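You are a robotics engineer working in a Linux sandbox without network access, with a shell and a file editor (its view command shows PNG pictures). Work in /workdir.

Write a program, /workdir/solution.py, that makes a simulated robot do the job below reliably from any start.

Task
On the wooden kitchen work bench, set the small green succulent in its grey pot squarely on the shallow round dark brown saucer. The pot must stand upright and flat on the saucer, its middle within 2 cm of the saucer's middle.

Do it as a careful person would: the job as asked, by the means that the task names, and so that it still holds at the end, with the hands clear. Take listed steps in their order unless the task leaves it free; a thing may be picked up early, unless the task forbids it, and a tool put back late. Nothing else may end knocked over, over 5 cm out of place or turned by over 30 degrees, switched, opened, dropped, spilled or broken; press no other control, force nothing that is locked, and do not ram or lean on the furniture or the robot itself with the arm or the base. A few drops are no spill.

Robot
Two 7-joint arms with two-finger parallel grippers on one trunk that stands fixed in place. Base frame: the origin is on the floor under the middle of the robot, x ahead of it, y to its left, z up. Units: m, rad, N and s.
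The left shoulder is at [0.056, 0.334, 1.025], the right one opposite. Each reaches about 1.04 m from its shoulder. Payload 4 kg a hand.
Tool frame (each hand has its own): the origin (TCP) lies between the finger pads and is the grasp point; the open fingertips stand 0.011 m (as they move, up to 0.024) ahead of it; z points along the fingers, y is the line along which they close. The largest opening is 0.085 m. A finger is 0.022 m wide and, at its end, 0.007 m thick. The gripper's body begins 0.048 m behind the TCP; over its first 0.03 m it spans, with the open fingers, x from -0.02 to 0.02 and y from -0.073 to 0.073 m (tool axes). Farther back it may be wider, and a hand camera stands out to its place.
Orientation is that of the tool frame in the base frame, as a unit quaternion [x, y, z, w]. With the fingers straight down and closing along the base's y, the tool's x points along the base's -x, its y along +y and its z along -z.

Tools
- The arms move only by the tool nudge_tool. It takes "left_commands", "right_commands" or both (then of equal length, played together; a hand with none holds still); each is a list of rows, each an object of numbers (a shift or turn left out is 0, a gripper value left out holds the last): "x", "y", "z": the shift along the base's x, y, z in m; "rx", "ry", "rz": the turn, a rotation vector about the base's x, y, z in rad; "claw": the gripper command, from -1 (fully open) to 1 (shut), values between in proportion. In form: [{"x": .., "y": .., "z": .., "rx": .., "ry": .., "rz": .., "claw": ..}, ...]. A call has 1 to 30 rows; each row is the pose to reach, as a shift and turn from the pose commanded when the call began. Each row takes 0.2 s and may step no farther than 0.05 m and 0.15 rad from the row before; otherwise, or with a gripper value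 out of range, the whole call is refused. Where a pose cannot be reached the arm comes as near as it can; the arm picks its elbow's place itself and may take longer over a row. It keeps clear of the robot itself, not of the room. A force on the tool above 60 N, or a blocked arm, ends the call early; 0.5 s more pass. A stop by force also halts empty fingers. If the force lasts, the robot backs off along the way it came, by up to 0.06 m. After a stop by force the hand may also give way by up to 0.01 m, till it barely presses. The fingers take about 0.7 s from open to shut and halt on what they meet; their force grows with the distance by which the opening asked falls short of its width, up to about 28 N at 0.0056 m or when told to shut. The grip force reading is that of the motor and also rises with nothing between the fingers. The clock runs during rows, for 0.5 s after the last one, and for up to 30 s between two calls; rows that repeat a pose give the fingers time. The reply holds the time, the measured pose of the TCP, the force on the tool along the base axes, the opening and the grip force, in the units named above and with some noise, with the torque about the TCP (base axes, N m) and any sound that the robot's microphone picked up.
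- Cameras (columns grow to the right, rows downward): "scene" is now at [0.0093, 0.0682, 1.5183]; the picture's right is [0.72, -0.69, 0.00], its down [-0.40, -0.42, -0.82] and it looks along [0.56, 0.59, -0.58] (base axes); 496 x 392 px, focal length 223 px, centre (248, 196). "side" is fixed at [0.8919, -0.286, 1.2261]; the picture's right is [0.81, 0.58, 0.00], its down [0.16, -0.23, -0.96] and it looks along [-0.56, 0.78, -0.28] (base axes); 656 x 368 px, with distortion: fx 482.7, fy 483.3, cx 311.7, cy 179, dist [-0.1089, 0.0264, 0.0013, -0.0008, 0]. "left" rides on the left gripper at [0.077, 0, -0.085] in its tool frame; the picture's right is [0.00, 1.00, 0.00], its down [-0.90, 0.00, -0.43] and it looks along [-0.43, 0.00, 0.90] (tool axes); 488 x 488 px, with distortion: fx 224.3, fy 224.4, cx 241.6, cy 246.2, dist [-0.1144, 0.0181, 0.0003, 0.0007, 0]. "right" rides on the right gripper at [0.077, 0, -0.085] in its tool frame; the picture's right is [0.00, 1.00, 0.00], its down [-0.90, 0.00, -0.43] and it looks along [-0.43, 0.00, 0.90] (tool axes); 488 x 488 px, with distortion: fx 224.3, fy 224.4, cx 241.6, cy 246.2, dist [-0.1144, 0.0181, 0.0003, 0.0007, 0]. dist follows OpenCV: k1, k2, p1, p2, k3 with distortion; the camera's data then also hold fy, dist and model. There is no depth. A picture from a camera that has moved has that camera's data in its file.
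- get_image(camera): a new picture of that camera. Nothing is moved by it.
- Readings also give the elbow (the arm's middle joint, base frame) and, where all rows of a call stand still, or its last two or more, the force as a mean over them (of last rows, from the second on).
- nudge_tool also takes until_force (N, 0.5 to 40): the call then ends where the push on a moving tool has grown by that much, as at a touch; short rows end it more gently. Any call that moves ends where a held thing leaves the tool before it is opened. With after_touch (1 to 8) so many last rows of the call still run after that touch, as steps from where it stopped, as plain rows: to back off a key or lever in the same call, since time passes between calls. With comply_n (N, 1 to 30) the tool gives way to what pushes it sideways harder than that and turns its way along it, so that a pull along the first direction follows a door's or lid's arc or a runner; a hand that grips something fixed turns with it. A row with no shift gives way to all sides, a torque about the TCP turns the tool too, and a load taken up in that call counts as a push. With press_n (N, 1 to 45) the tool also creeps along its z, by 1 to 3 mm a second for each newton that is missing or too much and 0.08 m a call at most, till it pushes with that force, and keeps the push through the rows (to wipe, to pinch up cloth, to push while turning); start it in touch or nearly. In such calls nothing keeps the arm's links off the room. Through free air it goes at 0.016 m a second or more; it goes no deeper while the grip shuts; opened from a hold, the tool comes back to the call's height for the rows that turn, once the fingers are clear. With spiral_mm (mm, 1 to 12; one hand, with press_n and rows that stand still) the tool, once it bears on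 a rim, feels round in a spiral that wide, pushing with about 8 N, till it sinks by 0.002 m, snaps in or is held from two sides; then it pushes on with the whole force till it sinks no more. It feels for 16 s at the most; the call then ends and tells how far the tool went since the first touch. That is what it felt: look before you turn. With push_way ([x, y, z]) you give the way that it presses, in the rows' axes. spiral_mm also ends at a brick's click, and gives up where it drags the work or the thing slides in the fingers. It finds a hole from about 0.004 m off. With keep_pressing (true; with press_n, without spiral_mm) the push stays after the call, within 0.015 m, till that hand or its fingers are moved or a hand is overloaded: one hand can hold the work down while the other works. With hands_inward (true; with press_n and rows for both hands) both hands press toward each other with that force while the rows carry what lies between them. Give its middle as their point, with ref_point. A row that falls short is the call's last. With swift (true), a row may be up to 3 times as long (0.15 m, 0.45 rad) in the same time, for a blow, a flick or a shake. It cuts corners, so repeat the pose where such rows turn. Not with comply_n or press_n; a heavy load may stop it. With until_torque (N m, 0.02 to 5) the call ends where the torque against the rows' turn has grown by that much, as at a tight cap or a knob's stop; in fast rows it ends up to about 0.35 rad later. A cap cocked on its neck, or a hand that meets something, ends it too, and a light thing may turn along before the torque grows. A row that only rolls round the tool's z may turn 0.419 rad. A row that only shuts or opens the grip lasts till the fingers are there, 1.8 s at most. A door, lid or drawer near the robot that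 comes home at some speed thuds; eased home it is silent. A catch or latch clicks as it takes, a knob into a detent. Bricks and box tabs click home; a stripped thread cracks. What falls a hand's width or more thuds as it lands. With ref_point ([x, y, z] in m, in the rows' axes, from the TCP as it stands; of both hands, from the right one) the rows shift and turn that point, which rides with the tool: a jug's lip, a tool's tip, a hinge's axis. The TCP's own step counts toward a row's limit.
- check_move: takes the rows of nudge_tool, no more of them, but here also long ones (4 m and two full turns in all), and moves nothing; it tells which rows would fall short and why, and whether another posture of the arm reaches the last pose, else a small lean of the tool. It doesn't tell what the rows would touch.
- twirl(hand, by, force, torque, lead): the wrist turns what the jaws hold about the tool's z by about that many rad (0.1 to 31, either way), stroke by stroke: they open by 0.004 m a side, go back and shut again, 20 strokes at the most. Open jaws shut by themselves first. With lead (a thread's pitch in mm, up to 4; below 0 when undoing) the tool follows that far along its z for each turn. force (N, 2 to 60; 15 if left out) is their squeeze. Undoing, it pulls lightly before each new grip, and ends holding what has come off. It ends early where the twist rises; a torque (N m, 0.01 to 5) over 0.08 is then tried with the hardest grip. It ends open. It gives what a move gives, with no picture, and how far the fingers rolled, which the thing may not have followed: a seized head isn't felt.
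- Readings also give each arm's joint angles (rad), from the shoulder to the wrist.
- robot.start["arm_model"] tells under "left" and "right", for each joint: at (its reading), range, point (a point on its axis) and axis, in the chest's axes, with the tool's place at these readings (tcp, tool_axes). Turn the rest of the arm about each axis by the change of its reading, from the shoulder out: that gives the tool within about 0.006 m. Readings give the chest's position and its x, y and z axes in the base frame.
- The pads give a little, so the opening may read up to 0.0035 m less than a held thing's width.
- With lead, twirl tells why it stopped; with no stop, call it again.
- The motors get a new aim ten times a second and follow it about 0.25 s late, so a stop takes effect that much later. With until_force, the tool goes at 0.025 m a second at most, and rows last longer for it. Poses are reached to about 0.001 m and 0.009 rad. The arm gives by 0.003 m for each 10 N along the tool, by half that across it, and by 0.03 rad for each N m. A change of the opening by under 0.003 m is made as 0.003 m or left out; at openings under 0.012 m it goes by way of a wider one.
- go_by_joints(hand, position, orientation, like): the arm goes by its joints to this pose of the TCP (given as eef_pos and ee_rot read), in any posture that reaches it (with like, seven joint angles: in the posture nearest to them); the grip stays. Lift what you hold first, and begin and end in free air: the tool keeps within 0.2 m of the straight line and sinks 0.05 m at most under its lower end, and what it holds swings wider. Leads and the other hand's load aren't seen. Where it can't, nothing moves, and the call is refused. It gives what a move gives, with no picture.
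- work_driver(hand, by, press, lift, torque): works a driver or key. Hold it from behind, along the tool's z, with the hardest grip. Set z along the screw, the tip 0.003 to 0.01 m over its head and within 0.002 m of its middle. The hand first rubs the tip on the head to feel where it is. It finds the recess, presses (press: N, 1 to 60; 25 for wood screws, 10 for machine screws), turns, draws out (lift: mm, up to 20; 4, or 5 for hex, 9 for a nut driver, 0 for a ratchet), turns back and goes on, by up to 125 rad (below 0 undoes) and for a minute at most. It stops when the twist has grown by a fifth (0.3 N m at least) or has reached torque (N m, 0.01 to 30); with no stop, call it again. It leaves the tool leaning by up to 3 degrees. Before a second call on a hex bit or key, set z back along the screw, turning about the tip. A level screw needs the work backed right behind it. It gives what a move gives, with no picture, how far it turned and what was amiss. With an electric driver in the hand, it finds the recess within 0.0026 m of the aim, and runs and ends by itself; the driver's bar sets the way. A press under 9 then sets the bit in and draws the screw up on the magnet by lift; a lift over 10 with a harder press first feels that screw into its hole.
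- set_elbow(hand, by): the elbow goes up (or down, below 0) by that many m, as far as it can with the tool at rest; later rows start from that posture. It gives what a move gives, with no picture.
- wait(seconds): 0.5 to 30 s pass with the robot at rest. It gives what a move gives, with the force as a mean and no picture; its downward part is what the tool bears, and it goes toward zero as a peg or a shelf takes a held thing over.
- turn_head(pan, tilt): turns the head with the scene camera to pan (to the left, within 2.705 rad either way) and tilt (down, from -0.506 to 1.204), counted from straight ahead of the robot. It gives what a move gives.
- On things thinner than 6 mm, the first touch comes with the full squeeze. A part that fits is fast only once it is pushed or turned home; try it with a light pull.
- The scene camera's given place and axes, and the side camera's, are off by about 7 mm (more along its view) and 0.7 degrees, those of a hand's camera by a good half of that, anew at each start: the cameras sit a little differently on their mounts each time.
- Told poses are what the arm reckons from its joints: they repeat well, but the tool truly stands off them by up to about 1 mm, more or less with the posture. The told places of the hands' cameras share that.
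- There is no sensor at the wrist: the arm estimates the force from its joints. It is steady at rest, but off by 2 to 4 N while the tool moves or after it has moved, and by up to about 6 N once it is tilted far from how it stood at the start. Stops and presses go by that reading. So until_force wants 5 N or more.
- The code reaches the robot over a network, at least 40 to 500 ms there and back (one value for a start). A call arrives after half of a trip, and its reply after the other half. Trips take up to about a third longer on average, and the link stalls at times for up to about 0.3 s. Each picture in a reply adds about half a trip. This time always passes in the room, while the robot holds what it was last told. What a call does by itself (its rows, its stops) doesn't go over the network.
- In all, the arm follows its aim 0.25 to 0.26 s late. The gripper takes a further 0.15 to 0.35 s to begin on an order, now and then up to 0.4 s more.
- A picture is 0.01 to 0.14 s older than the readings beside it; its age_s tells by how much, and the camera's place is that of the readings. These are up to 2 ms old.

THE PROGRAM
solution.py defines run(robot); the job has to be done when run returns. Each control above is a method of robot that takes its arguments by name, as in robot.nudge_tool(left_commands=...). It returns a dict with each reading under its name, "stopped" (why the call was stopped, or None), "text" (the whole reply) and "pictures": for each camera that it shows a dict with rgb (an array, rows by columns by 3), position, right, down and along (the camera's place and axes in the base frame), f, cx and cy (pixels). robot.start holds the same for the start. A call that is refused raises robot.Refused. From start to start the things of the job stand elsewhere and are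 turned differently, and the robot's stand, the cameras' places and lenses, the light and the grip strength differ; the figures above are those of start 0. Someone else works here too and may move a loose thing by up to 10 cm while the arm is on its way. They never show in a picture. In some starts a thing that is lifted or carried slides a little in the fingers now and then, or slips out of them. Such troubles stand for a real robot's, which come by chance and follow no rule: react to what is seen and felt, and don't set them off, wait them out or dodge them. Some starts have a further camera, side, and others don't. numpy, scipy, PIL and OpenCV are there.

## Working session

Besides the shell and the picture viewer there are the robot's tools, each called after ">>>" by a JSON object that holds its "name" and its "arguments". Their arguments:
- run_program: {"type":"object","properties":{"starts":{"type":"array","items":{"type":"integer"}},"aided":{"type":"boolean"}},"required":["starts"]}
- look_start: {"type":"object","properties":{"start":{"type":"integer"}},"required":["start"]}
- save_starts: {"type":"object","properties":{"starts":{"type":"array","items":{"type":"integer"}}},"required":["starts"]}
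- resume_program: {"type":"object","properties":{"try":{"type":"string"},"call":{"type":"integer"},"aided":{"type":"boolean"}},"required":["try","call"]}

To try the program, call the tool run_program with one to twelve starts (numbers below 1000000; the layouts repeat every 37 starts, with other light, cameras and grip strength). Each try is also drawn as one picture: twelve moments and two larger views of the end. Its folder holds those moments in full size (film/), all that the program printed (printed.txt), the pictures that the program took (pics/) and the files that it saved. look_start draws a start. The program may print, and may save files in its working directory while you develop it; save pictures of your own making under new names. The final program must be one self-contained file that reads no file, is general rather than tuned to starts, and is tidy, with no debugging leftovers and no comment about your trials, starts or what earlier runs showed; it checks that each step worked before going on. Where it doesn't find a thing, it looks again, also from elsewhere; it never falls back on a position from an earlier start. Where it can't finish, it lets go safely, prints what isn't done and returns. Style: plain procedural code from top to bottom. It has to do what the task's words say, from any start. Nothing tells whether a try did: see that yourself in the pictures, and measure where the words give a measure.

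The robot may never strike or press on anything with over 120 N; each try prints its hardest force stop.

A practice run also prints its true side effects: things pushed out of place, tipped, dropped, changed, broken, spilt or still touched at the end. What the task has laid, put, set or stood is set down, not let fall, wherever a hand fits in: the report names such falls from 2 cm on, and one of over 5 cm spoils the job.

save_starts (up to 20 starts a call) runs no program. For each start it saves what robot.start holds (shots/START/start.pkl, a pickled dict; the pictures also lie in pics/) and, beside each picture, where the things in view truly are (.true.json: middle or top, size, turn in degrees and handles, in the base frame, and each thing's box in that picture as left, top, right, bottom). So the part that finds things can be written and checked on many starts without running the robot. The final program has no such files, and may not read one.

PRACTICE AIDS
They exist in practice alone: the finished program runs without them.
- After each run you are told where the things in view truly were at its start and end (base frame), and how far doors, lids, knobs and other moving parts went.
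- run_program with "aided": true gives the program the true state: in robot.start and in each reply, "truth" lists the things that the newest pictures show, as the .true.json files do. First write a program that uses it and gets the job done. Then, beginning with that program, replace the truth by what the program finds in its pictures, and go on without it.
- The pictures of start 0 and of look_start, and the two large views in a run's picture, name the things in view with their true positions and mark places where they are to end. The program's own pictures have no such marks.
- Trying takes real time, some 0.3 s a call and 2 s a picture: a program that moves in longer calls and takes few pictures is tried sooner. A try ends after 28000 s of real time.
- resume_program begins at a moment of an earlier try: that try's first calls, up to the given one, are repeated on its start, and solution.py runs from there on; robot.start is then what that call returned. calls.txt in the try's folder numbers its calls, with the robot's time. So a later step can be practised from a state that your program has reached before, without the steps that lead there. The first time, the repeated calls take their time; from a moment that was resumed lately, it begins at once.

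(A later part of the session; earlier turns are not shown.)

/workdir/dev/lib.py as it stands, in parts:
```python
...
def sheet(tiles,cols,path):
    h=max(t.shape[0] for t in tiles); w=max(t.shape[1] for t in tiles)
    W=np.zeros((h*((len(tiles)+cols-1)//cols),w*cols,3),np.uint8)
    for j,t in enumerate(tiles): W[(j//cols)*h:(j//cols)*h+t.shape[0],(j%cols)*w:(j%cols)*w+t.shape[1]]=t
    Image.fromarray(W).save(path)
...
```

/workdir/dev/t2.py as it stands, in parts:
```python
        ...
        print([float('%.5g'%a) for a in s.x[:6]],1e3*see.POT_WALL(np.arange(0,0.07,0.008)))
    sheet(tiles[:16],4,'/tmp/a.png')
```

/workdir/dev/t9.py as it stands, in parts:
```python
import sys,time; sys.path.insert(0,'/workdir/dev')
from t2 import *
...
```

>>> {"name": "run_program", "arguments": {"starts": [0,3,12,13], "aided": true}}

```text
start 0: the program ran to its end; ended at 213 s after 122 calls; force stops 0; side effects: none; picture: runs/006_start0/film.png
truly, at the start (base frame, m): succulent middle [0.556, 0.826, 0.902], turned -104.0 degrees; small dish middle [0.57, 0.279, 0.86], turned 123.0 degrees; oil pot middle [0.74, 0.11, 0.868], turned 0.0 degrees; fourth bench drawer middle [0.615, -0.068, 0.704], slid to 0.0 (shut 0.0, open 0.4); sesame mortar middle [0.77, -0.06, 0.882], turned 0.0 degrees
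truly, at the end (base frame, m): succulent middle [0.571, 0.279, 0.908], turned 151.0 degrees; small dish middle [0.57, 0.279, 0.86], turned 123.0 degrees; coffee mill crank middle [0.75, 0.317, 1.039], turned to 0.0 degrees (shut 0.0, open 360.0); coffee mill hopper middle [0.75, 0.38, 0.969], turned -90.0 degrees; mug middle [0.729, 0.282, 0.895], turned 40.0 degrees; coffee mill drawer middle [0.739, 0.38, 0.882], slid to -0.0 (shut 0.0, open 0.065); coffee mill middle [0.75, 0.38, 0.898], turned -90.0 degrees; third bench drawer middle [0.615, 0.377, 0.704], slid to 0.0 (shut 0.0, open 0.4); oil pot middle [0.74, 0.11, 0.868], turned 0.0 degrees; kitchen scale middle [0.795, 0.565, 0.859], turned -90.0 degrees; oil mop middle [0.81, 0.155, 0.904], turned 0.0 degrees; coffee bean cup middle [0.88, 0.41, 0.875], turned 0.0 degrees
truly, parts that move: fourth bench drawer slides from 0 (shut) to 400 (open) mm: 0 at the start, 0 to 0 on the way, 0 at the end; coffee mill crank turns from 0 (shut) to 360 (open) degrees: 0 at the start, 0 to 0 on the way, 0 at the end; coffee mill drawer slides from 0 (shut) to 65 (open) mm: -0 at the start, -0 to -0 on the way, -0 at the end; kitchen scale tare button slides from 0 (shut) to 2 (open) mm: -0 at the start, -0 to -0 on the way, -0 at the end; third bench drawer slides from 0 (shut) to 400 (open) mm: 0 at the start, 0 to 0 on the way, 0 at the end; second bench drawer slides from 0 (shut) to 400 (open) mm: 0 at the start, 0 to 0 on the way, 0 at the end; rice cooker cook button slides from 0 (shut) to 2 (open) mm: -0 at the start, -0 to -0 on the way, -0 at the end; rice cooker lid release button slides from 0 (shut) to 2 (open) mm: -0 at the start, -0 to -0 on the way, -0 at the end
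The pot has moved in the fingers or the way is in doubt; setting it down to start afresh.
The pot has moved in the fingers or the way is in doubt; setting it down to start afresh.
The pot has moved in the fingers or the way is in doubt; setting it down to start afresh.
Done: the pot stands flat in the middle of the saucer.
t 212.8 cpu 6 pics 49

start 3: the program ran to its end; ended at 229 s after 122 calls; force stops 0; side effects: none; picture: runs/006_start3/film.png
truly, at the start (base frame, m): succulent middle [0.472, 0.648, 0.902], turned 74.0 degrees; small dish middle [0.605, 0.464, 0.86], turned 76.0 degrees; coffee mill crank middle [0.75, 0.267, 1.039], turned to 0.0 degrees (shut 0.0, open 360.0); oil pot middle [0.74, 0.06, 0.868], turned 0.0 degrees
truly, at the end (base frame, m): succulent middle [0.604, 0.467, 0.908], turned 36.0 degrees; small dish middle [0.604, 0.467, 0.86], turned 76.0 degrees; coffee mill hopper middle [0.75, 0.33, 0.969], turned -90.0 degrees; coffee mill crank middle [0.75, 0.267, 1.039], turned to 0.0 degrees (shut 0.0, open 360.0); coffee mill drawer middle [0.739, 0.33, 0.882], slid to -0.0 (shut 0.0, open 0.065); coffee mill middle [0.75, 0.33, 0.898], turned -90.0 degrees; kitchen scale middle [0.795, 0.515, 0.859], turned -90.0 degrees; teapot middle [0.731, 0.746, 0.887], turned 150.0 degrees; mug middle [0.729, 0.232, 0.895], turned 40.0 degrees; third bench drawer middle [0.615, 0.327, 0.704], slid to 0.0 (shut 0.0, open 0.4); teapot lid middle [0.847, 0.672, 0.865], turned 0.0 degrees
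truly, parts that move: coffee mill crank turns from 0 (shut) to 360 (open) degrees: 0 at the start, 0 to 0 on the way, 0 at the end; kitchen scale tare button slides from 0 (shut) to 2 (open) mm: -0 at the start, -0 to -0 on the way, -0 at the end; coffee mill drawer slides from 0 (shut) to 65 (open) mm: -0 at the start, -0 to -0 on the way, -0 at the end; third bench drawer slides from 0 (shut) to 400 (open) mm: 0 at the start, 0 to 0 on the way, 0 at the end; second bench drawer slides from 0 (shut) to 400 (open) mm: 0 at the start, 0 to 0 on the way, 0 at the end; rice cooker cook button slides from 0 (shut) to 2 (open) mm: -0 at the start, -0 to -0 on the way, -0 at the end; rice cooker lid release button slides from 0 (shut) to 2 (open) mm: -0 at the start, -0 to -0 on the way, -0 at the end
The pot has moved in the fingers or the way is in doubt; setting it down to start afresh.
The pot has moved in the fingers or the way is in doubt; setting it down to start afresh.
The pot has moved in the fingers or the way is in doubt; setting it down to start afresh.
Done: the pot stands flat in the middle of the saucer.
t 229.2 cpu 5 pics 48

start 12: the program ran to its end; ended at 335 s after 167 calls; force stops 0; side effects: none; picture: runs/006_start12/film.png
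truly, at the start (base frame, m): succulent middle [0.441, 0.492, 0.902], turned -119.0 degrees; small dish middle [0.511, 0.336, 0.86], turned 73.0 degrees; kitchen scale tare button middle [0.709, 0.51, 0.869], slid to -0.0 (shut 0.0, open 0.002); coffee mill hopper middle [0.75, 0.38, 0.969], turned -90.0 degrees; oil pot middle [0.74, 0.11, 0.868], turned 0.0 degrees; coffee mill crank middle [0.75, 0.317, 1.039], turned to 0.0 degrees (shut 0.0, open 360.0)
truly, at the end (base frame, m): succulent middle [0.512, 0.328, 0.908], turned -175.0 degrees; small dish middle [0.511, 0.327, 0.86], turned 74.0 degrees; coffee mill crank middle [0.75, 0.317, 1.039], turned to 0.0 degrees (shut 0.0, open 360.0); coffee mill hopper middle [0.75, 0.38, 0.969], turned -90.0 degrees; coffee mill drawer middle [0.739, 0.38, 0.882], slid to -0.0 (shut 0.0, open 0.065); mug middle [0.729, 0.282, 0.895], turned 40.0 degrees; coffee mill middle [0.75, 0.38, 0.898], turned -90.0 degrees; third bench drawer middle [0.615, 0.377, 0.704], slid to 0.0 (shut 0.0, open 0.4)
truly, parts that move: kitchen scale tare button slides from 0 (shut) to 2 (open) mm: -0 at the start, -0 to -0 on the way, -0 at the end; coffee mill crank turns from 0 (shut) to 360 (open) degrees: 0 at the start, 0 to 0 on the way, 0 at the end; coffee mill drawer slides from 0 (shut) to 65 (open) mm: -0 at the start, -0 to -0 on the way, -0 at the end; third bench drawer slides from 0 (shut) to 400 (open) mm: 0 at the start, 0 to 0 on the way, 0 at the end; ice shaver crank turns from 0 (shut) to 360 (open) degrees: 0 at the start, 0 to 0 on the way, 0 at the end; ice shaver lid turns from 0 (shut) to 80 (open) degrees: -0 at the start, -0 to -0 on the way, -0 at the end; second bench drawer slides from 0 (shut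) to 400 (open) mm: 0 at the start, 0 to 0 on the way, 0 at the end
The pot is not where it was thought to be; looking again.
The pot has moved in the fingers or the way is in doubt; setting it down to start afresh.
The pot has moved in the fingers or the way is in doubt; setting it down to start afresh.
The pot has moved in the fingers or the way is in doubt; setting it down to start afresh.
The pot has moved in the fingers or the way is in doubt; setting it down to start afresh.
Done: the pot stands flat in the middle of the saucer.
t 335.2 cpu 7 pics 66

start 13: the program ran to its end; ended at 65 s after 33 calls; force stops 0; side effects: none; picture: runs/006_start13/film.png
truly, at the start (base frame, m): succulent middle [0.822, -0.085, 0.902], turned -15.0 degrees; small dish middle [0.637, -0.167, 0.86], turned -81.0 degrees; coffee mill crank middle [0.79, -0.341, 1.039], turned to 0.0 degrees (shut 0.0, open 360.0); oil pot middle [0.637, -0.481, 0.868], turned -45.0 degrees; mug middle [0.751, -0.351, 0.895], turned -5.0 degrees; oil mop middle [0.718, -0.498, 0.904], turned -45.0 degrees; sesame mortar middle [0.538, -0.622, 0.882], turned -45.0 degrees; coffee mill hopper middle [0.835, -0.297, 0.969], turned -135.0 degrees; coffee mill drawer middle [0.827, -0.289, 0.882], slid to -0.0 (shut 0.0, open 0.065); coffee mill middle [0.835, -0.297, 0.898], turned -135.0 degrees; fourth bench drawer middle [0.423, -0.518, 0.704], slid to 0.0 (shut 0.0, open 0.4)
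truly, at the end (base frame, m): succulent middle [0.636, -0.167, 0.908], turned -26.0 degrees; small dish middle [0.637, -0.167, 0.86], turned -81.0 degrees; coffee mill crank middle [0.79, -0.341, 1.039], turned to 0.0 degrees (shut 0.0, open 360.0); coffee mill hopper middle [0.835, -0.297, 0.969], turned -135.0 degrees; mug middle [0.751, -0.351, 0.895], turned -5.0 degrees; egg steamer switch middle [0.292, -0.9, 0.91], slid to 0.0 (shut 0.0, open 0.01); coffee mill drawer middle [0.827, -0.289, 0.882], slid to -0.0 (shut 0.0, open 0.065); coffee mill middle [0.835, -0.297, 0.898], turned -135.0 degrees; egg steamer cover middle [0.365, -0.973, 0.992], turned -135.0 degrees; kitchen scale tare button middle [0.897, -0.176, 0.869], slid to -0.0 (shut 0.0, open 0.002); third bench drawer middle [0.737, -0.203, 0.704], slid to 0.0 (shut 0.0, open 0.4)
truly, parts that move: coffee mill crank turns from 0 (shut) to 360 (open) degrees: 0 at the start, 0 to 0 on the way, 0 at the end; coffee mill drawer slides from 0 (shut) to 65 (open) mm: -0 at the start, -0 to -0 on the way, -0 at the end; fourth bench drawer slides from 0 (shut) to 400 (open) mm: 0 at the start, 0 to 0 on the way, 0 at the end; kitchen scale tare button slides from 0 (shut) to 2 (open) mm: -0 at the start, -0 to -0 on the way, -0 at the end; third bench drawer slides from 0 (shut) to 400 (open) mm: 0 at the start, 0 to 0 on the way, 0 at the end; second bench drawer slides from 0 (shut) to 400 (open) mm: 0 at the start, 0 to 0 on the way, 0 at the end; egg steamer switch slides from 0 (shut) to 10 (open) mm: 0 at the start, 0 to 0 on the way, 0 at the end
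Done: the pot stands flat in the middle of the saucer.
t 64.8 cpu 2 pics 14
```

```bash
cd /workdir && cut -c1-190 runs/006_start13/trace.txt
```

```text
   0.0 > park
   6.7   nudge_tool 30 l [0.1202, 0.6984, 1.1802] F [0.6, -1.2, -0.2] gap 0.0852    
   6.7 > survey
   6.7   > stow
   8.1   PIC 0 scene pot ([0.822, -0.085, 0.902], 0, 0.85) dish ([0.637, -0.167, 0.86], 0)
   8.1   search ('pot', 'err [12.0, 13.0, 0.0]', 0.79)
   8.1   search ('sau', 'err [29.0, 7.0, 0.0]', 0.91)
   8.1 < survey True
   8.1 > examine_saucer
   8.1   choose_hand ('left', '[-27.0, -39.0]')
   8.1   > stow
  17.4   go_by_joints 0 l [0.5725, -0.0853, 1.0899] F [2.5, -0.9, -2.2] gap 0.0852   q [0.52, 0.34, -0.2, 1.92, -0.23, -0.26, 0.27] 
  17.4   PIC 1 left pot ([0.822, -0.085, 0.902], 0, 0.85) dish ([0.637, -0.167, 0.86], 0)
  17.4   fit_outline ('gri', 'dark', '', '', 152, 159)
  17.4   calibrate ('[72.2, 3.4, -83.9]', 152)
  17.4   search ('pot', 'err [-8.0, 5.0, 0.0]', 0.85)
  17.4   fit_outline ('pot', 'any', 'err [0.4, 1.2, 0.1]', '[0.0, 0.0]', 58, 69)
  17.4   measure_pot ('err [0.4, 1.2, 0.1]', '[0.0, 0.0]')
  17.4   fit_outline ('sau', 'red', 'err [8.5, -2.8, -0.6]', '', 79, 240)
  17.4   search ('sau', 'err [1.0, -1.0, 0.0]', 0.97)
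  17.4   fit_outline ('sau', 'red', 'err [0.0, 0.7, -0.0]', '', 240, 240)
  17.4   measure_saucer err [0.0, 0.7, 0.0]
  17.4 < examine_saucer True
  17.4 > approach
  17.4   choose_hand ('left', '[-27.0, -39.0]')
  20.5   nudge_tool 8 l [0.7279, -0.0183, 1.0904] F [0.7, -2.4, -1.1] gap 0.0852    
  20.5   PIC 2 left pot ([0.822, -0.085, 0.902], 0, 0.85) dish ([0.637, -0.167, 0.86], 0)
  20.5   search ('pot', 'err [0.0, 1.0, 0.0]', 0.93)
  20.5   fit_outline ('pot', 'any', 'err [0.2, 1.2, -0.0]', '[-0.0, -0.0]', 50, 65)
  20.5   measure_pot ('err [0.2, 1.2, -0.0]', '[-0.0, -0.0]')
  23.6   nudge_tool 9 l [0.7161, -0.031, 0.9996] F [1.0, -1.2, 0.7] gap 0.0852    
  23.6   PIC 3 left pot ([0.822, -0.085, 0.902], 0, 0.85) dish ([0.637, -0.167, 0.86], 0)
  23.6   search ('pot', 'err [-3.8, 5.2, 0.0]', 0.95)
  23.6   fit_outline ('pot', 'any', 'err [-0.0, 1.6, 0.1]', '[0.0, -0.0]', 66, 80)
  23.6   measure_pot ('err [-0.0, 1.6, 0.1]', '[0.0, -0.0]')
  25.8   nudge_tool 5 l [0.7246, -0.0338, 0.9608] F [0.4, -1.8, -2.8] gap 0.0852    
  25.8   PIC 4 left pot ([0.822, -0.085, 0.902], 0, 0.85) dish ([0.637, -0.167, 0.86], 0)
  25.8   search ('pot', 'err [-4.0, 5.6, 0.0]', 0.97)
  25.8   fit_outline ('pot', 'any', 'err [-0.2, 1.3, -0.2]', '[-0.0, -0.0]', 76, 85)
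  25.8   measure_pot ('err [-0.2, 1.3, -0.2]', '[-0.0, -0.0]')
  28.9   nudge_tool 5 l [0.7418, -0.0434, 0.925] F [2.0, -1.2, -0.7] gap 0.0852    
  28.9   PIC 5 left pot ([0.822, -0.085, 0.902], 0, 0.85) dish ([0.637, -0.167, 0.86], 0)
  28.9   search ('pot', 'err [-4.2, 5.3, 0.0]', 0.89)
  28.9   fit_outline ('pot', 'any', 'err [-0.2, 1.6, -0.0]', '[-0.0, 0.0]', 71, 85)
  28.9   measure_pot ('err [-0.2, 1.6, -0.0]', '[-0.0, 0.0]')
  31.8   nudge_tool 4 l [0.7644, -0.0554, 0.9004] F [0.0, -0.9, -1.4] gap 0.0852    
  31.8   PIC 6 left pot ([0.822, -0.085, 0.902], 0, 0.85) dish ([0.637, -0.167, 0.86], 0)
  31.8   search ('pot', 'err [-0.2, 1.6, 0.0]', 0.83)
  31.8   fit_outline ('pot', 'any', 'err [-0.1, 1.9, 0.2]', '[-0.0, 0.0]', 75, 88)
  31.8   measure_pot ('err [-0.1, 1.9, 0.2]', '[-0.0, 0.0]')
  31.8 < approach True
  31.8 > take_pot
  36.3   nudge_tool 14 l [0.8175, -0.0819, 0.8867] F [-0.1, 0.0, -1.1] gap 0.0852    
  38.3   nudge_tool 1 l [0.8173, -0.082, 0.8871] F [-0.2, -0.3, -0.8] gap 0.0833   q [0.46, 1.03, -0.09, 1.33, -0.18, -0.35, 0.22] 
  38.3   PIC 7 left pot ([0.822, -0.084, 0.902], 0, 0.85) dish ([0.637, -0.167, 0.86], 0)
  38.3   fit_outline ('pot', 'any', 'err [-0.8, 0.9, 0.0]', '[-0.0, 0.0]', 17, 37)
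  38.3 < take_pot True
  38.3 > carry
  40.9   nudge_tool 7 l [0.817, -0.0816, 0.9137] F [2.2, -0.3, -5.9] gap 0.0833    
  40.9   PIC 8 left pot ([0.821, -0.084, 0.929], 1, 0.876) dish ([0.637, -0.167, 0.86], 0)
  40.9   check_hold ('drift', 0.3, 'held', 'err [1.2, 0.7, 0.6]')
  40.9   fit_outline ('sau', 'red', 'err [0.0, 0.7, 0.0]', '', 0, 0)
  40.9   search ('sau', 'err [160.0, -123.3, 0.0]', 0.26)
  40.9   measure_saucer None
  44.4   nudge_tool 11 l [0.7277, -0.1216, 0.9144] F [1.6, -1.0, -4.5] gap 0.0833    
  44.4   PIC 9 left pot ([0.732, -0.124, 0.93], 1, 0.877) dish ([0.637, -0.167, 0.86], 0)
  44.4   check_hold ('drift', 0.4, 'held', 'err [0.7, 0.2, 0.4]')
  44.4   fit_outline ('sau', 'red', 'err [-0.2, 0.5, 0.0]', '', 1, 10)
  44.4   search ('sau', 'err [124.0, -139.3, 0.0]', 0.19)
  44.4   measure_saucer None
  47.1   nudge_tool 7 l [0.6937, -0.1364, 0.9138] F [1.3, -1.3, -3.7] gap 0.0833    
  47.1   PIC 10 left pot ([0.698, -0.139, 0.929], 0, 0.876) dish ([0.637, -0.167, 0.86], 0)
  47.1   check_hold ('drift', 0.5, 'held', 'err [0.1, 0.1, 0.9]')
  47.1   fit_outline ('sau', 'red', 'err [2.7, 0.8, -0.0]', '', 2, 2)
  47.1   search ('sau', 'err [136.0, -135.3, 0.0]', 0.07)
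  47.1   measure_saucer None
  49.9   nudge_tool 7 l [0.6604, -0.1513, 0.9143] F [2.1, -1.8, -5.1] gap 0.0833    
  49.9   PIC 11 left pot ([0.664, -0.154, 0.929], 1, 0.876) dish ([0.637, -0.167, 0.86], 0)
  49.9   check_hold ('drift', 0.5, 'held', 'err [0.9, -0.1, 1.2]')
  49.9   fit_outline ('sau', 'red', 'err [-0.2, -0.0, -0.0]', '', 1, 1)
  49.9   search ('sau', 'err [64.0, -155.3, 0.0]', 0.04)
  49.9   measure_saucer None
  52.4   nudge_tool 6 l [0.6327, -0.1637, 0.9142] F [0.5, -0.9, -4.9] gap 0.0833    
  52.4   PIC 12 left pot ([0.636, -0.167, 0.929], 1, 0.876) dish ([0.637, -0.167, 0.86], 0)
  52.4   check_hold ('drift', 0.5, 'held', 'err [0.8, 0.7, 1.1]')
  52.4   fit_outline ('sau', 'red', 'err [0.3, 0.3, -0.1]', '', 20, 20)
  52.4   search ('sau', 'err [-28.0, 44.7, 0.0]', 0.03)
  52.4   measure_saucer None
  52.4   fit_outline ('sau', 'dark', 'err [0.4, 0.3, -0.0]', '', 20, 20)
  52.4   glimpse_saucer err [0.4, 0.3, 0.0]
  52.4 < carry True
  52.4 > lower
  56.3   nudge_tool 18 l [0.6327, -0.164, 0.8931] F [0.4, -0.9, -2.1] gap 0.0833 STOP stopped in row 13 (left hand): the force on the tool changed by as much as was asked; the    
  56.3 < lower 0.006134937072364788
  56.3 > let_go
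  57.8   nudge_tool 1 l [0.6327, -0.164, 0.8932] F [0.4, -0.5, -1.3] gap 0.0852   q [0.62, 0.88, -0.16, 1.75, -0.16, -0.63, 0.22] 
  61.1   nudge_tool 12 l [0.586, -0.1267, 0.8934] F [2.3, -0.2, -0.6] gap 0.0852    
  61.1 > inspect
  61.1   PIC 13 left pot ([0.636, -0.167, 0.908], 0, 0.855) dish ([0.637, -0.167, 0.86], 0)
  61.1   search ('pot', 'err [1.4, 3.2, -5.0]', 0.93)
  61.1   fit_outline ('pot', 'any', 'err [2.9, -0.7, -2.4]', '[0.0, 0.0]', 55, 86)
  61.1   fit_outline ('pot', 'any', 'err [0.9, 0.8, 1.5]', '[-0.6, -0.6]', 68, 89)
  61.1   fit_outline ('pot', 'any', 'err [2.8, -0.6, 6.3]', '[-4.2, -5.7]', 47, 97)
  61.1   fit_outline ('pot', 'any', 'err [-2.0, 2.8, 5.9]', '[2.0, 3.2]', 50, 75)
  61.1   fit_outline ('pot', 'any', 'err [-5.2, 5.0, 12.4]', '[5.7, 8.5]', 36, 64)
  61.1   measure_pot ('err [0.9, 0.8, 1.5]', '[-0.6, -0.6]')
  61.1   fit_outline ('sau', 'red', 'err [0.1, 0.6, -0.3]', '', 119, 138)
  61.1   measure_saucer err [0.1, 0.6, 0.0]
  61.1 < inspect True
  64.8 nudge_tool 12 l [0.5472, -0.095, 1.0892] F [1.8, -0.7, -2.7] gap 0.0852    
```

```bash
cd /workdir && for s in 0 3 12; do echo "=== $s"; grep -E "check_hold|> |< |STOP|SHORT|glimpse|SOUND" runs/006_start$s/trace.txt | cut -c1-170 | grep -vE "< (approach|take_pot|examine_saucer|survey) True|> (let_go|lower|park|stow)" | head -60; done
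```

```text
=== 0
   6.9 > survey
   8.4 > examine_saucer
  19.7 > approach
  34.8 > take_pot
  40.8 > carry
  43.0   check_hold ('drift', 0.1, 'held', 'err [-0.3, 0.6, 0.0]')
  46.4   check_hold ('drift', 15.5, 'held', 'err [-2.6, 1.5, 27.8]')
  46.4 < carry False
  46.4 > put_aside
  48.4     nudge_tool 18 l [0.5534, 0.7265, 0.9147] F [1.7, 3.7, 1.7] gap 0.0807 STOP stopped in row 6 (left hand): the force on the tool changed by as much as was asked;
  48.4   < lower 0.027682679106156294
  52.3 > approach
  66.7 > take_pot
  72.5 > carry
  74.8   check_hold ('drift', 0.1, 'held', 'err [-0.3, 0.2, 0.1]')
  78.2   check_hold ('drift', 0.4, 'held', 'err [-0.4, 0.5, 0.1]')
  81.6   check_hold ('drift', 0.5, 'held', 'err [-0.9, 0.0, 0.0]')
  85.0   check_hold ('drift', 0.8, 'held', 'err [0.0, 0.8, 0.6]')
  86.9   check_hold ('drift', 0.8, 'held', 'err [-0.7, 0.3, -0.1]')
  89.3   check_hold ('drift', 0.9, 'held', 'err [-0.6, 1.2, 0.4]')
  91.6   check_hold ('drift', 1.0, 'held', 'err [0.1, 0.7, 0.6]')
  93.8   check_hold ('drift', 1.1, 'held', 'err [-0.8, 0.2, 0.3]')
  93.8   glimpse_saucer None
  93.8 < carry False
  93.8 > put_aside
 105.8     nudge_tool 18 l [0.5617, 0.4942, 0.8872] F [0.3, 0.7, 1.8] gap 0.0827 STOP stopped in row 15 (left hand): the force on the tool changed by as much as was asked
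 105.8   < lower 0.0002287635490820783
 110.2 > examine_saucer
 115.9 > approach
 128.9 > take_pot
 134.8 > carry
 137.1   check_hold ('drift', 0.1, 'held', 'err [-0.7, 0.2, 1.2]')
 140.5   check_hold ('drift', 0.3, 'held', 'err [-0.5, 1.1, 0.8]')
 142.9   check_hold ('drift', 0.3, 'held', 'err [-0.7, 1.7, 0.6]')
 145.2   check_hold ('drift', 0.4, 'held', 'err [-0.4, 0.6, 0.8]')
 147.7   check_hold ('drift', 0.5, 'held', 'err [-0.5, 0.9, 0.8]')
 147.7   glimpse_saucer None
 147.7 < carry False
 147.7 > put_aside
 159.7     nudge_tool 18 l [0.5615, 0.4935, 0.8889] F [0.1, 1.7, 1.7] gap 0.0825 STOP stopped in row 15 (left hand): the force on the tool changed by as much as was asked
 159.7   < lower 0.0019073513569457523
 164.1 > examine_saucer
 169.8 > approach
 182.8 > take_pot
 188.6 > carry
 190.8   check_hold ('drift', 0.1, 'held', 'err [-0.8, 0.1, 1.0]')
 194.2   check_hold ('drift', 0.3, 'held', 'err [-0.2, 0.8, 1.3]')
 196.6   check_hold ('drift', 0.4, 'held', 'err [-0.4, 0.7, 1.1]')
 198.9   check_hold ('drift', 0.4, 'held', 'err [-0.3, 0.4, 1.0]')
 201.4   check_hold ('drift', 0.6, 'held', 'err [-0.4, 0.6, 1.1]')
 201.4   glimpse_saucer None
 201.4 < carry True
 204.9   nudge_tool 18 l [0.567, 0.2827, 0.8938] F [-0.6, 2.7, -0.9] gap 0.0825 STOP stopped in row 12 (left hand): the force on the tool changed by as much as was asked;
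 204.9 < lower 0.006760198593290356
 209.3 > inspect
 209.3 < inspect True
=== 3
   6.7 > survey
   8.3 > examine_saucer
  23.3 > approach
  38.4 > take_pot
  45.1 > carry
  47.8   check_hold ('drift', 0.1, 'held', 'err [0.1, -0.2, 1.6]')
  51.5   check_hold ('drift', 0.1, 'held', 'err [-0.6, -0.4, 1.9]')
  53.7   check_hold ('drift', 3.7, 'held', 'err [0.8, -1.1, 2.0]')
  56.5   check_hold ('drift', 3.5, 'held', 'err [0.1, -0.7, 2.3]')
  59.2   check_hold ('drift', 3.6, 'held', 'err [0.3, -0.5, 1.8]')
  61.4   check_hold ('drift', 3.5, 'held', 'err [0.8, 0.1, 2.1]')
  61.4   glimpse_saucer None
  61.4 < carry False
  61.4 > put_aside
  74.2     nudge_tool 19 l [0.4777, 0.6351, 0.8894] F [2.7, 0.9, -4.3] gap 0.0825 STOP stopped in row 16 (left hand): the force on the tool changed by as much as was aske
  74.2   < lower 0.002384456158059267
  79.0 > examine_saucer
  85.0 > approach
  99.5 > take_pot
 106.1 > carry
 108.7   check_hold ('drift', 0.1, 'held', 'err [-0.2, -0.4, 0.2]')
 112.5   check_hold ('drift', 0.4, 'held', 'err [-0.3, -0.5, -0.3]')
 115.3   check_hold ('drift', 7.1, 'held', 'err [0.9, -1.4, 2.3]')
 115.3 < carry False
 115.3 > put_aside
 123.7     nudge_tool 21 l [0.5325, 0.5586, 0.8884] F [2.5, -0.1, 0.1] gap 0.0825 STOP stopped in row 17 (left hand): the force on the tool changed by as much as was aske
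 123.7   < lower 0.001416810544755287
 128.4 > approach
 144.5 > take_pot
 150.9 > carry
 153.6   check_hold ('drift', 0.2, 'held', 'err [-0.0, -0.6, 0.9]')
 155.8   check_hold ('drift', 0.2, 'held', 'err [-0.2, -0.1, 0.2]')
 158.6   check_hold ('drift', 0.3, 'held', 'err [-0.1, -0.3, 0.6]')
 161.4   check_hold ('drift', 0.3, 'held', 'err [-0.2, -1.1, 0.9]')
 161.4   glimpse_saucer None
 161.4 < carry False
 161.4 > put_aside
 171.6     nudge_tool 18 l [0.5322, 0.5589, 0.8875] F [3.0, -0.2, -3.9] gap 0.0828 STOP stopped in row 15 (left hand): the force on the tool changed by as much as was ask
 171.6   < lower 0.00048610316529573705
 176.2 > examine_saucer
 181.3 > approach
 195.3 > take_pot
 201.6 > carry
 204.3   check_hold ('drift', 0.2, 'held', 'err [1.3, -1.4, 0.5]')
 207.3   check_hold ('drift', 0.2, 'held', 'err [0.4, -1.0, 1.1]')
 210.1   check_hold ('drift', 0.2, 'held', 'err [1.1, -0.8, 1.2]')
 212.8   check_hold ('drift', 0.3, 'held', 'err [1.2, -1.4, 1.1]')
 212.8   glimpse_saucer None
 215.0   check_hold ('drift', 0.3, 'held', 'err [0.8, 0.1, 1.1]')
 215.0   glimpse_saucer err [-0.2, 1.9, 0.0]
 216.9   check_hold ('drift', 0.3, 'held', 'err [0.4, -1.2, 0.7]')
 216.9   glimpse_saucer None
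 216.9 < carry True
 220.7   nudge_tool 17 l [0.5994, 0.4682, 0.8932] F [2.2, 0.8, -1.5] gap 0.0828 STOP stopped in row 12 (left hand): the force on the tool changed by as much as was asked;
 220.7 < lower 0.006198893270922823
 225.4 > inspect
 225.4 < inspect True
=== 12
   6.8 > survey
   8.6 > examine_saucer
  23.0 > approach
  28.9 < approach False
  28.9 > survey
  70.2 > approach
 100.7 > take_pot
 107.4 > carry
 110.3   check_hold ('drift', 0.1, 'held', 'err [0.5, 0.7, 1.4]')
 113.6   check_hold ('drift', 16.7, 'held', 'err [-0.2, 0.9, 28.0]')
 113.6 < carry False
 113.6 > put_aside
 121.4     nudge_tool 26 l [0.5088, 0.4558, 0.9153] F [-1.1, -4.0, -0.4] gap 0.0824 STOP stopped in row 12 (left hand): the force on the tool changed by as much as was as
 121.4   < lower 0.02833223471902757
 126.1 > approach
 143.1 > take_pot
 149.8 > carry
 152.8   check_hold ('drift', 0.1, 'held', 'err [0.1, 0.7, 2.4]')
 155.4   check_hold ('drift', 0.2, 'held', 'err [0.4, 0.9, 1.7]')
 158.5   check_hold ('drift', 0.2, 'held', 'err [0.4, 1.1, 1.5]')
 161.5   check_hold ('drift', 0.3, 'held', 'err [0.2, 0.9, 1.7]')
 161.5   glimpse_saucer None
 161.5 < carry False
 161.5 > put_aside
 172.0     nudge_tool 18 l [0.5101, 0.4569, 0.8887] F [-0.5, -3.5, -3.4] gap 0.0828 STOP stopped in row 14 (left hand): the force on the tool changed by as much as was as
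 172.0   < lower 0.001698790188014887
 176.9 > examine_saucer
 184.9 > approach
 200.5 > take_pot
 207.1 > carry
 210.1   check_hold ('drift', 0.1, 'held', 'err [0.7, 0.9, 0.3]')
 212.7   check_hold ('drift', 0.1, 'held', 'err [0.4, 0.3, 1.2]')
 215.7   check_hold ('drift', 0.2, 'held', 'err [0.3, 0.6, 1.0]')
 218.8   check_hold ('drift', 0.2, 'held', 'err [0.3, 0.9, 1.1]')
 218.8   glimpse_saucer None
 218.8 < carry False
 218.8 > put_aside
 229.3     nudge_tool 17 l [0.5105, 0.4575, 0.8877] F [0.1, -3.5, -2.5] gap 0.0824 STOP stopped in row 14 (left hand): the force on the tool changed by as much as was ask
 229.3   < lower 0.0007186354513596394
 234.3 > examine_saucer
 242.3 > approach
 258.1 > take_pot
 264.8 > carry
 267.8   check_hold ('drift', 0.1, 'held', 'err [0.3, 1.2, 1.7]')
 271.1   check_hold ('drift', 21.7, 'held', 'err [2.2, -0.4, 28.2]')
 271.1 < carry False
 271.1 > put_aside
 279.6     nudge_tool 28 l [0.5105, 0.4559, 0.9151] F [-1.2, -3.1, -3.5] gap 0.0816 STOP stopped in row 14 (left hand): the force on the tool changed by as much as was as
 279.6   < lower 0.028110150692318592
 284.4 > approach
 301.8 > take_pot
 308.6 > carry
 311.6   check_hold ('drift', 0.1, 'held', 'err [-0.4, 0.6, 1.7]')
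 314.2   check_hold ('drift', 0.2, 'held', 'err [0.8, 1.3, 2.0]')
 317.2   check_hold ('drift', 0.2, 'held', 'err [-0.2, 0.8, 1.5]')
 320.2   check_hold ('drift', 0.2, 'held', 'err [-0.2, 0.2, 1.4]')
 322.4   check_hold ('drift', 0.2, 'held', 'err [0.1, 0.3, 1.9]')
 322.4   glimpse_saucer None
 322.4 < carry True
 326.5   nudge_tool 17 l [0.5082, 0.3312, 0.8939] F [0.2, -3.3, -2.3] gap 0.0812 STOP stopped in row 12 (left hand): the force on the tool changed by as much as was asked
```

```bash
cd /workdir && for s in 0 3 12; do echo "=== $s"; grep -B5 -E "glimpse" runs/006_start$s/trace.txt | grep "'sau'" | grep fit_ | cut -c1-170; done; sed -n 1,60p runs/006_start12/trace.txt | cut -c1-170
```

```text
=== 0
  93.8   fit_outline ('sau', 'red', 'err [2.1, 0.9, -0.0]', '', 5, 7)
  93.8   fit_outline ('sau', 'red', 'err [167.9, 108.5, 0.0]', '', 27, 136)
  93.8   fit_outline ('sau', 'dark', 'err [-1.5, 0.1, -0.0]', '', 5, 5)
 147.7   fit_outline ('sau', 'red', 'err [2.2, 1.0, 0.0]', '', 3, 7)
 147.7   fit_outline ('sau', 'red', 'err [168.1, 108.7, 0.0]', '', 27, 135)
 147.7   fit_outline ('sau', 'dark', 'err [-2.4, 0.1, -0.0]', '', 7, 7)
 201.4   fit_outline ('sau', 'red', 'err [3.8, 1.3, 0.0]', '', 4, 8)
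 201.4   fit_outline ('sau', 'red', 'err [168.3, 108.6, -0.0]', '', 36, 134)
 201.4   fit_outline ('sau', 'dark', 'err [-0.3, 0.3, -0.0]', '', 6, 6)
=== 3
  61.4   fit_outline ('sau', 'red', 'err [0.5, -0.0, 0.0]', '', 11, 11)
  61.4   fit_outline ('sau', 'dark', 'err [0.5, -0.0, 0.0]', '', 11, 11)
 161.4   fit_outline ('sau', 'red', 'err [0.9, -0.8, -0.0]', '', 8, 8)
 161.4   fit_outline ('sau', 'dark', 'err [0.9, -0.8, -0.0]', '', 8, 8)
 212.8   fit_outline ('sau', 'red', 'err [0.4, -0.4, 0.0]', '', 12, 12)
 212.8   fit_outline ('sau', 'dark', 'err [0.4, -0.4, 0.0]', '', 12, 12)
 215.0   fit_outline ('sau', 'red', 'err [0.5, -0.0, -0.0]', '', 12, 12)
 215.0   fit_outline ('sau', 'dark', 'err [-0.2, 1.9, 0.1]', '', 14, 14)
 216.9   fit_outline ('sau', 'red', 'err [0.6, -0.1, 0.0]', '', 12, 12)
 216.9   fit_outline ('sau', 'dark', 'err [0.6, -0.1, 0.0]', '', 12, 12)
=== 12
 161.5   fit_outline ('sau', 'red', 'err [1.1, 1.1, 0.0]', '', 0, 0)
 161.5   fit_outline ('sau', 'dark', 'err [-6.0, 2.0, 0.0]', '', 1, 10)
 218.8   fit_outline ('sau', 'red', 'err [1.1, 1.1, 0.0]', '', 0, 0)
 218.8   fit_outline ('sau', 'dark', 'err [1.1, 1.1, 0.0]', '', 0, 0)
 322.4   fit_outline ('sau', 'red', 'err [0.6, 1.5, 0.0]', '', 0, 0)
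 322.4   fit_outline ('sau', 'dark', 'err [0.6, 1.5, 0.0]', '', 0, 0)
   0.0 > park
   6.8   nudge_tool 30 l [0.1199, 0.6982, 1.18] F [-0.7, -0.4, 0.0] gap 0.0852    
   6.8 > survey
   6.8   > stow
   8.6   PIC 0 scene pot ([0.441, 0.492, 0.902], 0, 0.85) dish ([0.511, 0.336, 0.86], 0)
   8.6   search ('pot', 'err [-7.0, 4.0, 0.0]', 0.92)
   8.6   search ('sau', 'err [3.0, 8.0, 0.0]', 0.9)
   8.6 < survey True
   8.6 > examine_saucer
   8.6   choose_hand ('left', '[-33.0, -48.0]')
   8.6   > stow
  23.0   go_by_joints 0 l [0.4339, 0.4329, 1.09] F [0.0, -4.5, -0.6] gap 0.0852   q [-1.9, 0.71, -1.35, 1.96, -0.55, 0.95, 1.8] 
  23.0   PIC 1 left pot ([0.441, 0.492, 0.902], 0, 0.85) dish ([0.511, 0.336, 0.86], 0)
  23.0   fit_outline ('gri', 'dark', '', '', 122, 145)
  23.0   calibrate ('[71.6, -2.0, -78.1]', 122)
  23.0   search ('pot', 'err [25.0, -20.0, 0.0]', 0.23)
  23.0   measure_pot ('None', False)
  23.0   fit_outline ('sau', 'red', 'err [2.3, 2.2, 0.4]', '', 159, 240)
  23.0   measure_saucer err [2.3, 2.2, 0.0]
  23.0 < examine_saucer True
  23.0 > approach
  23.0   choose_hand ('left', '[-33.0, -48.0]')
  26.3   nudge_tool 8 l [0.3333, 0.5603, 1.09] F [0.3, -2.6, -0.6] gap 0.0852    
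  26.3   PIC 2 left pot ([0.441, 0.492, 0.902], 0, 0.85) dish ([0.511, 0.336, 0.86], 0)
  26.3   fit_outline ('gri', 'dark', '', '', 137, 145)
  26.3   calibrate ('[71.6, -2.0, -78.1]', 137)
  26.3   search ('pot', 'err [1.0, 4.0, 0.0]', 0.95)
  26.3   fit_outline ('pot', 'any', 'err [-2.7, 4.2, -0.0]', '[0.0, 0.0]', 40, 85)
  26.3   measure_pot ('None', False)
  26.3   choose_hand ('left', '[-33.0, -48.0]')
  28.9   nudge_tool 4 l [0.3335, 0.5607, 1.1399] F [-2.1, -4.2, 0.1] gap 0.0852    
  28.9   PIC 3 left pot ([0.441, 0.492, 0.902], 0, 0.85) dish ([0.511, 0.336, 0.86], 0)
  28.9   search ('pot', 'err [1.0, 0.0, 0.0]', 0.97)
  28.9   fit_outline ('pot', 'any', 'err [-3.8, 7.2, -0.0]', '[0.0, 0.0]', 35, 91)
  28.9   measure_pot ('None', False)
  28.9 < approach False
  28.9 > survey
  28.9   > stow
  42.6     go_by_joints 0 l [0.1201, 0.6985, 1.1795] F [0.0, -1.0, -0.3] gap 0.0852   q [-0.77, 0.17, 0.83, 1.29, -0.13, 1.74, -2.4] 
  44.0   PIC 4 scene pot ([0.441, 0.492, 0.902], 0, 0.85) dish ([0.511, 0.336, 0.86], 0)
  44.0   search ('pot', 'err [-7.0, 4.0, 0.0]', 0.46)
  46.5   PIC 5 scene pot ([0.441, 0.492, 0.902], 0, 0.85) dish ([0.511, 0.336, 0.86], 0)
  46.5   search ('pot', 'err [-7.0, -4.0, 0.0]', 0.43)
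  49.4   PIC 6 scene pot ([0.441, 0.492, 0.902], 0, 0.85) dish ([0.511, 0.336, 0.86], 0)
  49.4   search ('pot', 'err [425.0, -180.0, 0.0]', 0.32)
  51.8   PIC 7 scene pot ([0.441, 0.492, 0.902], 0, 0.85) dish ([0.511, 0.336, 0.86], 0)
  51.8   search ('pot', 'err [-15.0, 4.0, 0.0]', 0.45)
  51.8   > stow
  60.8   go_by_joints 0 l [0.5067, 0.6497, 1.1996] F [-2.3, -0.8, 3.0] gap 0.0852   q [-0.34, -0.07, 0.27, 2.0, 0.02, 0.07, -0.0] 
  60.8   PIC 8 left pot ([0.441, 0.492, 0.902], 0, 0.85) dish ([0.511, 0.336, 0.86], 0)
  60.8   search ('pot', 'err [569.0, -84.0, 0.0]', 0.25)
  65.5   nudge_tool 15 l [0.6066, 0.3339, 1.2005] F [-2.0, -3.2, 1.5] gap 0.0852    
  65.5   PIC 9 left pot ([0.441, 0.492, 0.902], 0, 0.85) dish ([0.511, 0.336, 0.86], 0)
  65.5   search ('pot', 'err [465.0, -140.0, 0.0]', 0.36)
  70.2   nudge_tool 15 l [0.5069, 0.0182, 1.2] F [-0.7, -2.3, -0.1] gap 0.0852    
  70.2   PIC 10 left pot ([0.441, 0.492, 0.902], 0, 0.85) dish ([0.511, 0.336, 0.86], 0)
  70.2   search ('pot', 'err [689.0, -212.0, 0.0]', 0.23)
  70.2 < survey True
  70.2 > approach
  70.2   choose_hand ('left', '[-33.0, -48.0]')
```

```bash
cd /workdir && cat > dev/pics.py <<'E'
import sys; sys.path.insert(0,'/workdir/dev')
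from lib import *
tiles=[]
for a in sys.argv[2:]:
    run,ids=a.split(':'); L=pickle.load(open(f'/workdir/runs/{run}/log.pkl','rb'))
    for i in ids.split(','):
        im=L[int(i)]['pic']['rgb'].copy(); cv2.putText(im,f'{run} #{i}',(4,14),0,0.5,(255,0,255),1); tiles.append(im)
sheet(tiles,int(sys.argv[1]),'/tmp/a.png')
E
for s in 0 3 12; do grep -B7 glimpse runs/006_start$s/trace.txt | grep PIC | cut -c1-40|tr '\n' ' '; echo; done; grep -B1 "'drift', [1-9][0-9]*\.[0-9], 'held', 'err .*2[0-9]\.[0-9]\]" runs/006_start*/trace.txt | cut -c1-150
```

```text
  93.8   PIC 23 left pot ([0.571, 0.279,  147.7   PIC 35 left pot ([0.571, 0.278,  201.4   PIC 47 left pot ([0.57, 0.279,  
  61.4   PIC 13 left pot ([0.605, 0.463,  161.4   PIC 33 left pot ([0.603, 0.468,  212.8   PIC 44 left pot ([0.603, 0.467,  215.0   PIC 45 left pot ([0.605, 0.464,  216.9   PIC 46 left pot ([0.604, 0.467, 
 161.5   PIC 31 left pot ([0.512, 0.34,   218.8   PIC 43 left pot ([0.512, 0.341,  322.4   PIC 64 left pot ([0.511, 0.328, 
runs/006_start0/trace.txt-  46.4   PIC 9 left pot ([0.561, 0.725, 0.903], 0, 0.85) dish ([0.57, 0.279, 0.86], 0)
runs/006_start0/trace.txt:  46.4   check_hold ('drift', 15.5, 'held', 'err [-2.6, 1.5, 27.8]')
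--
runs/006_start12/trace.txt- 113.6   PIC 21 left pot ([0.513, 0.428, 0.902], 0, 0.85) dish ([0.511, 0.336, 0.86], 0)
runs/006_start12/trace.txt: 113.6   check_hold ('drift', 16.7, 'held', 'err [-0.2, 0.9, 28.0]')
--
runs/006_start12/trace.txt- 271.1   PIC 53 left pot ([0.511, 0.417, 0.902], 0, 0.85) dish ([0.511, 0.327, 0.86], 0)
runs/006_start12/trace.txt: 271.1   check_hold ('drift', 21.7, 'held', 'err [2.2, -0.4, 28.2]')
```

```bash
cd /workdir && python3 dev/pics.py 3 006_start0:23,9 006_start3:13 006_start12:2,31,21
```

```text
(no output)
```

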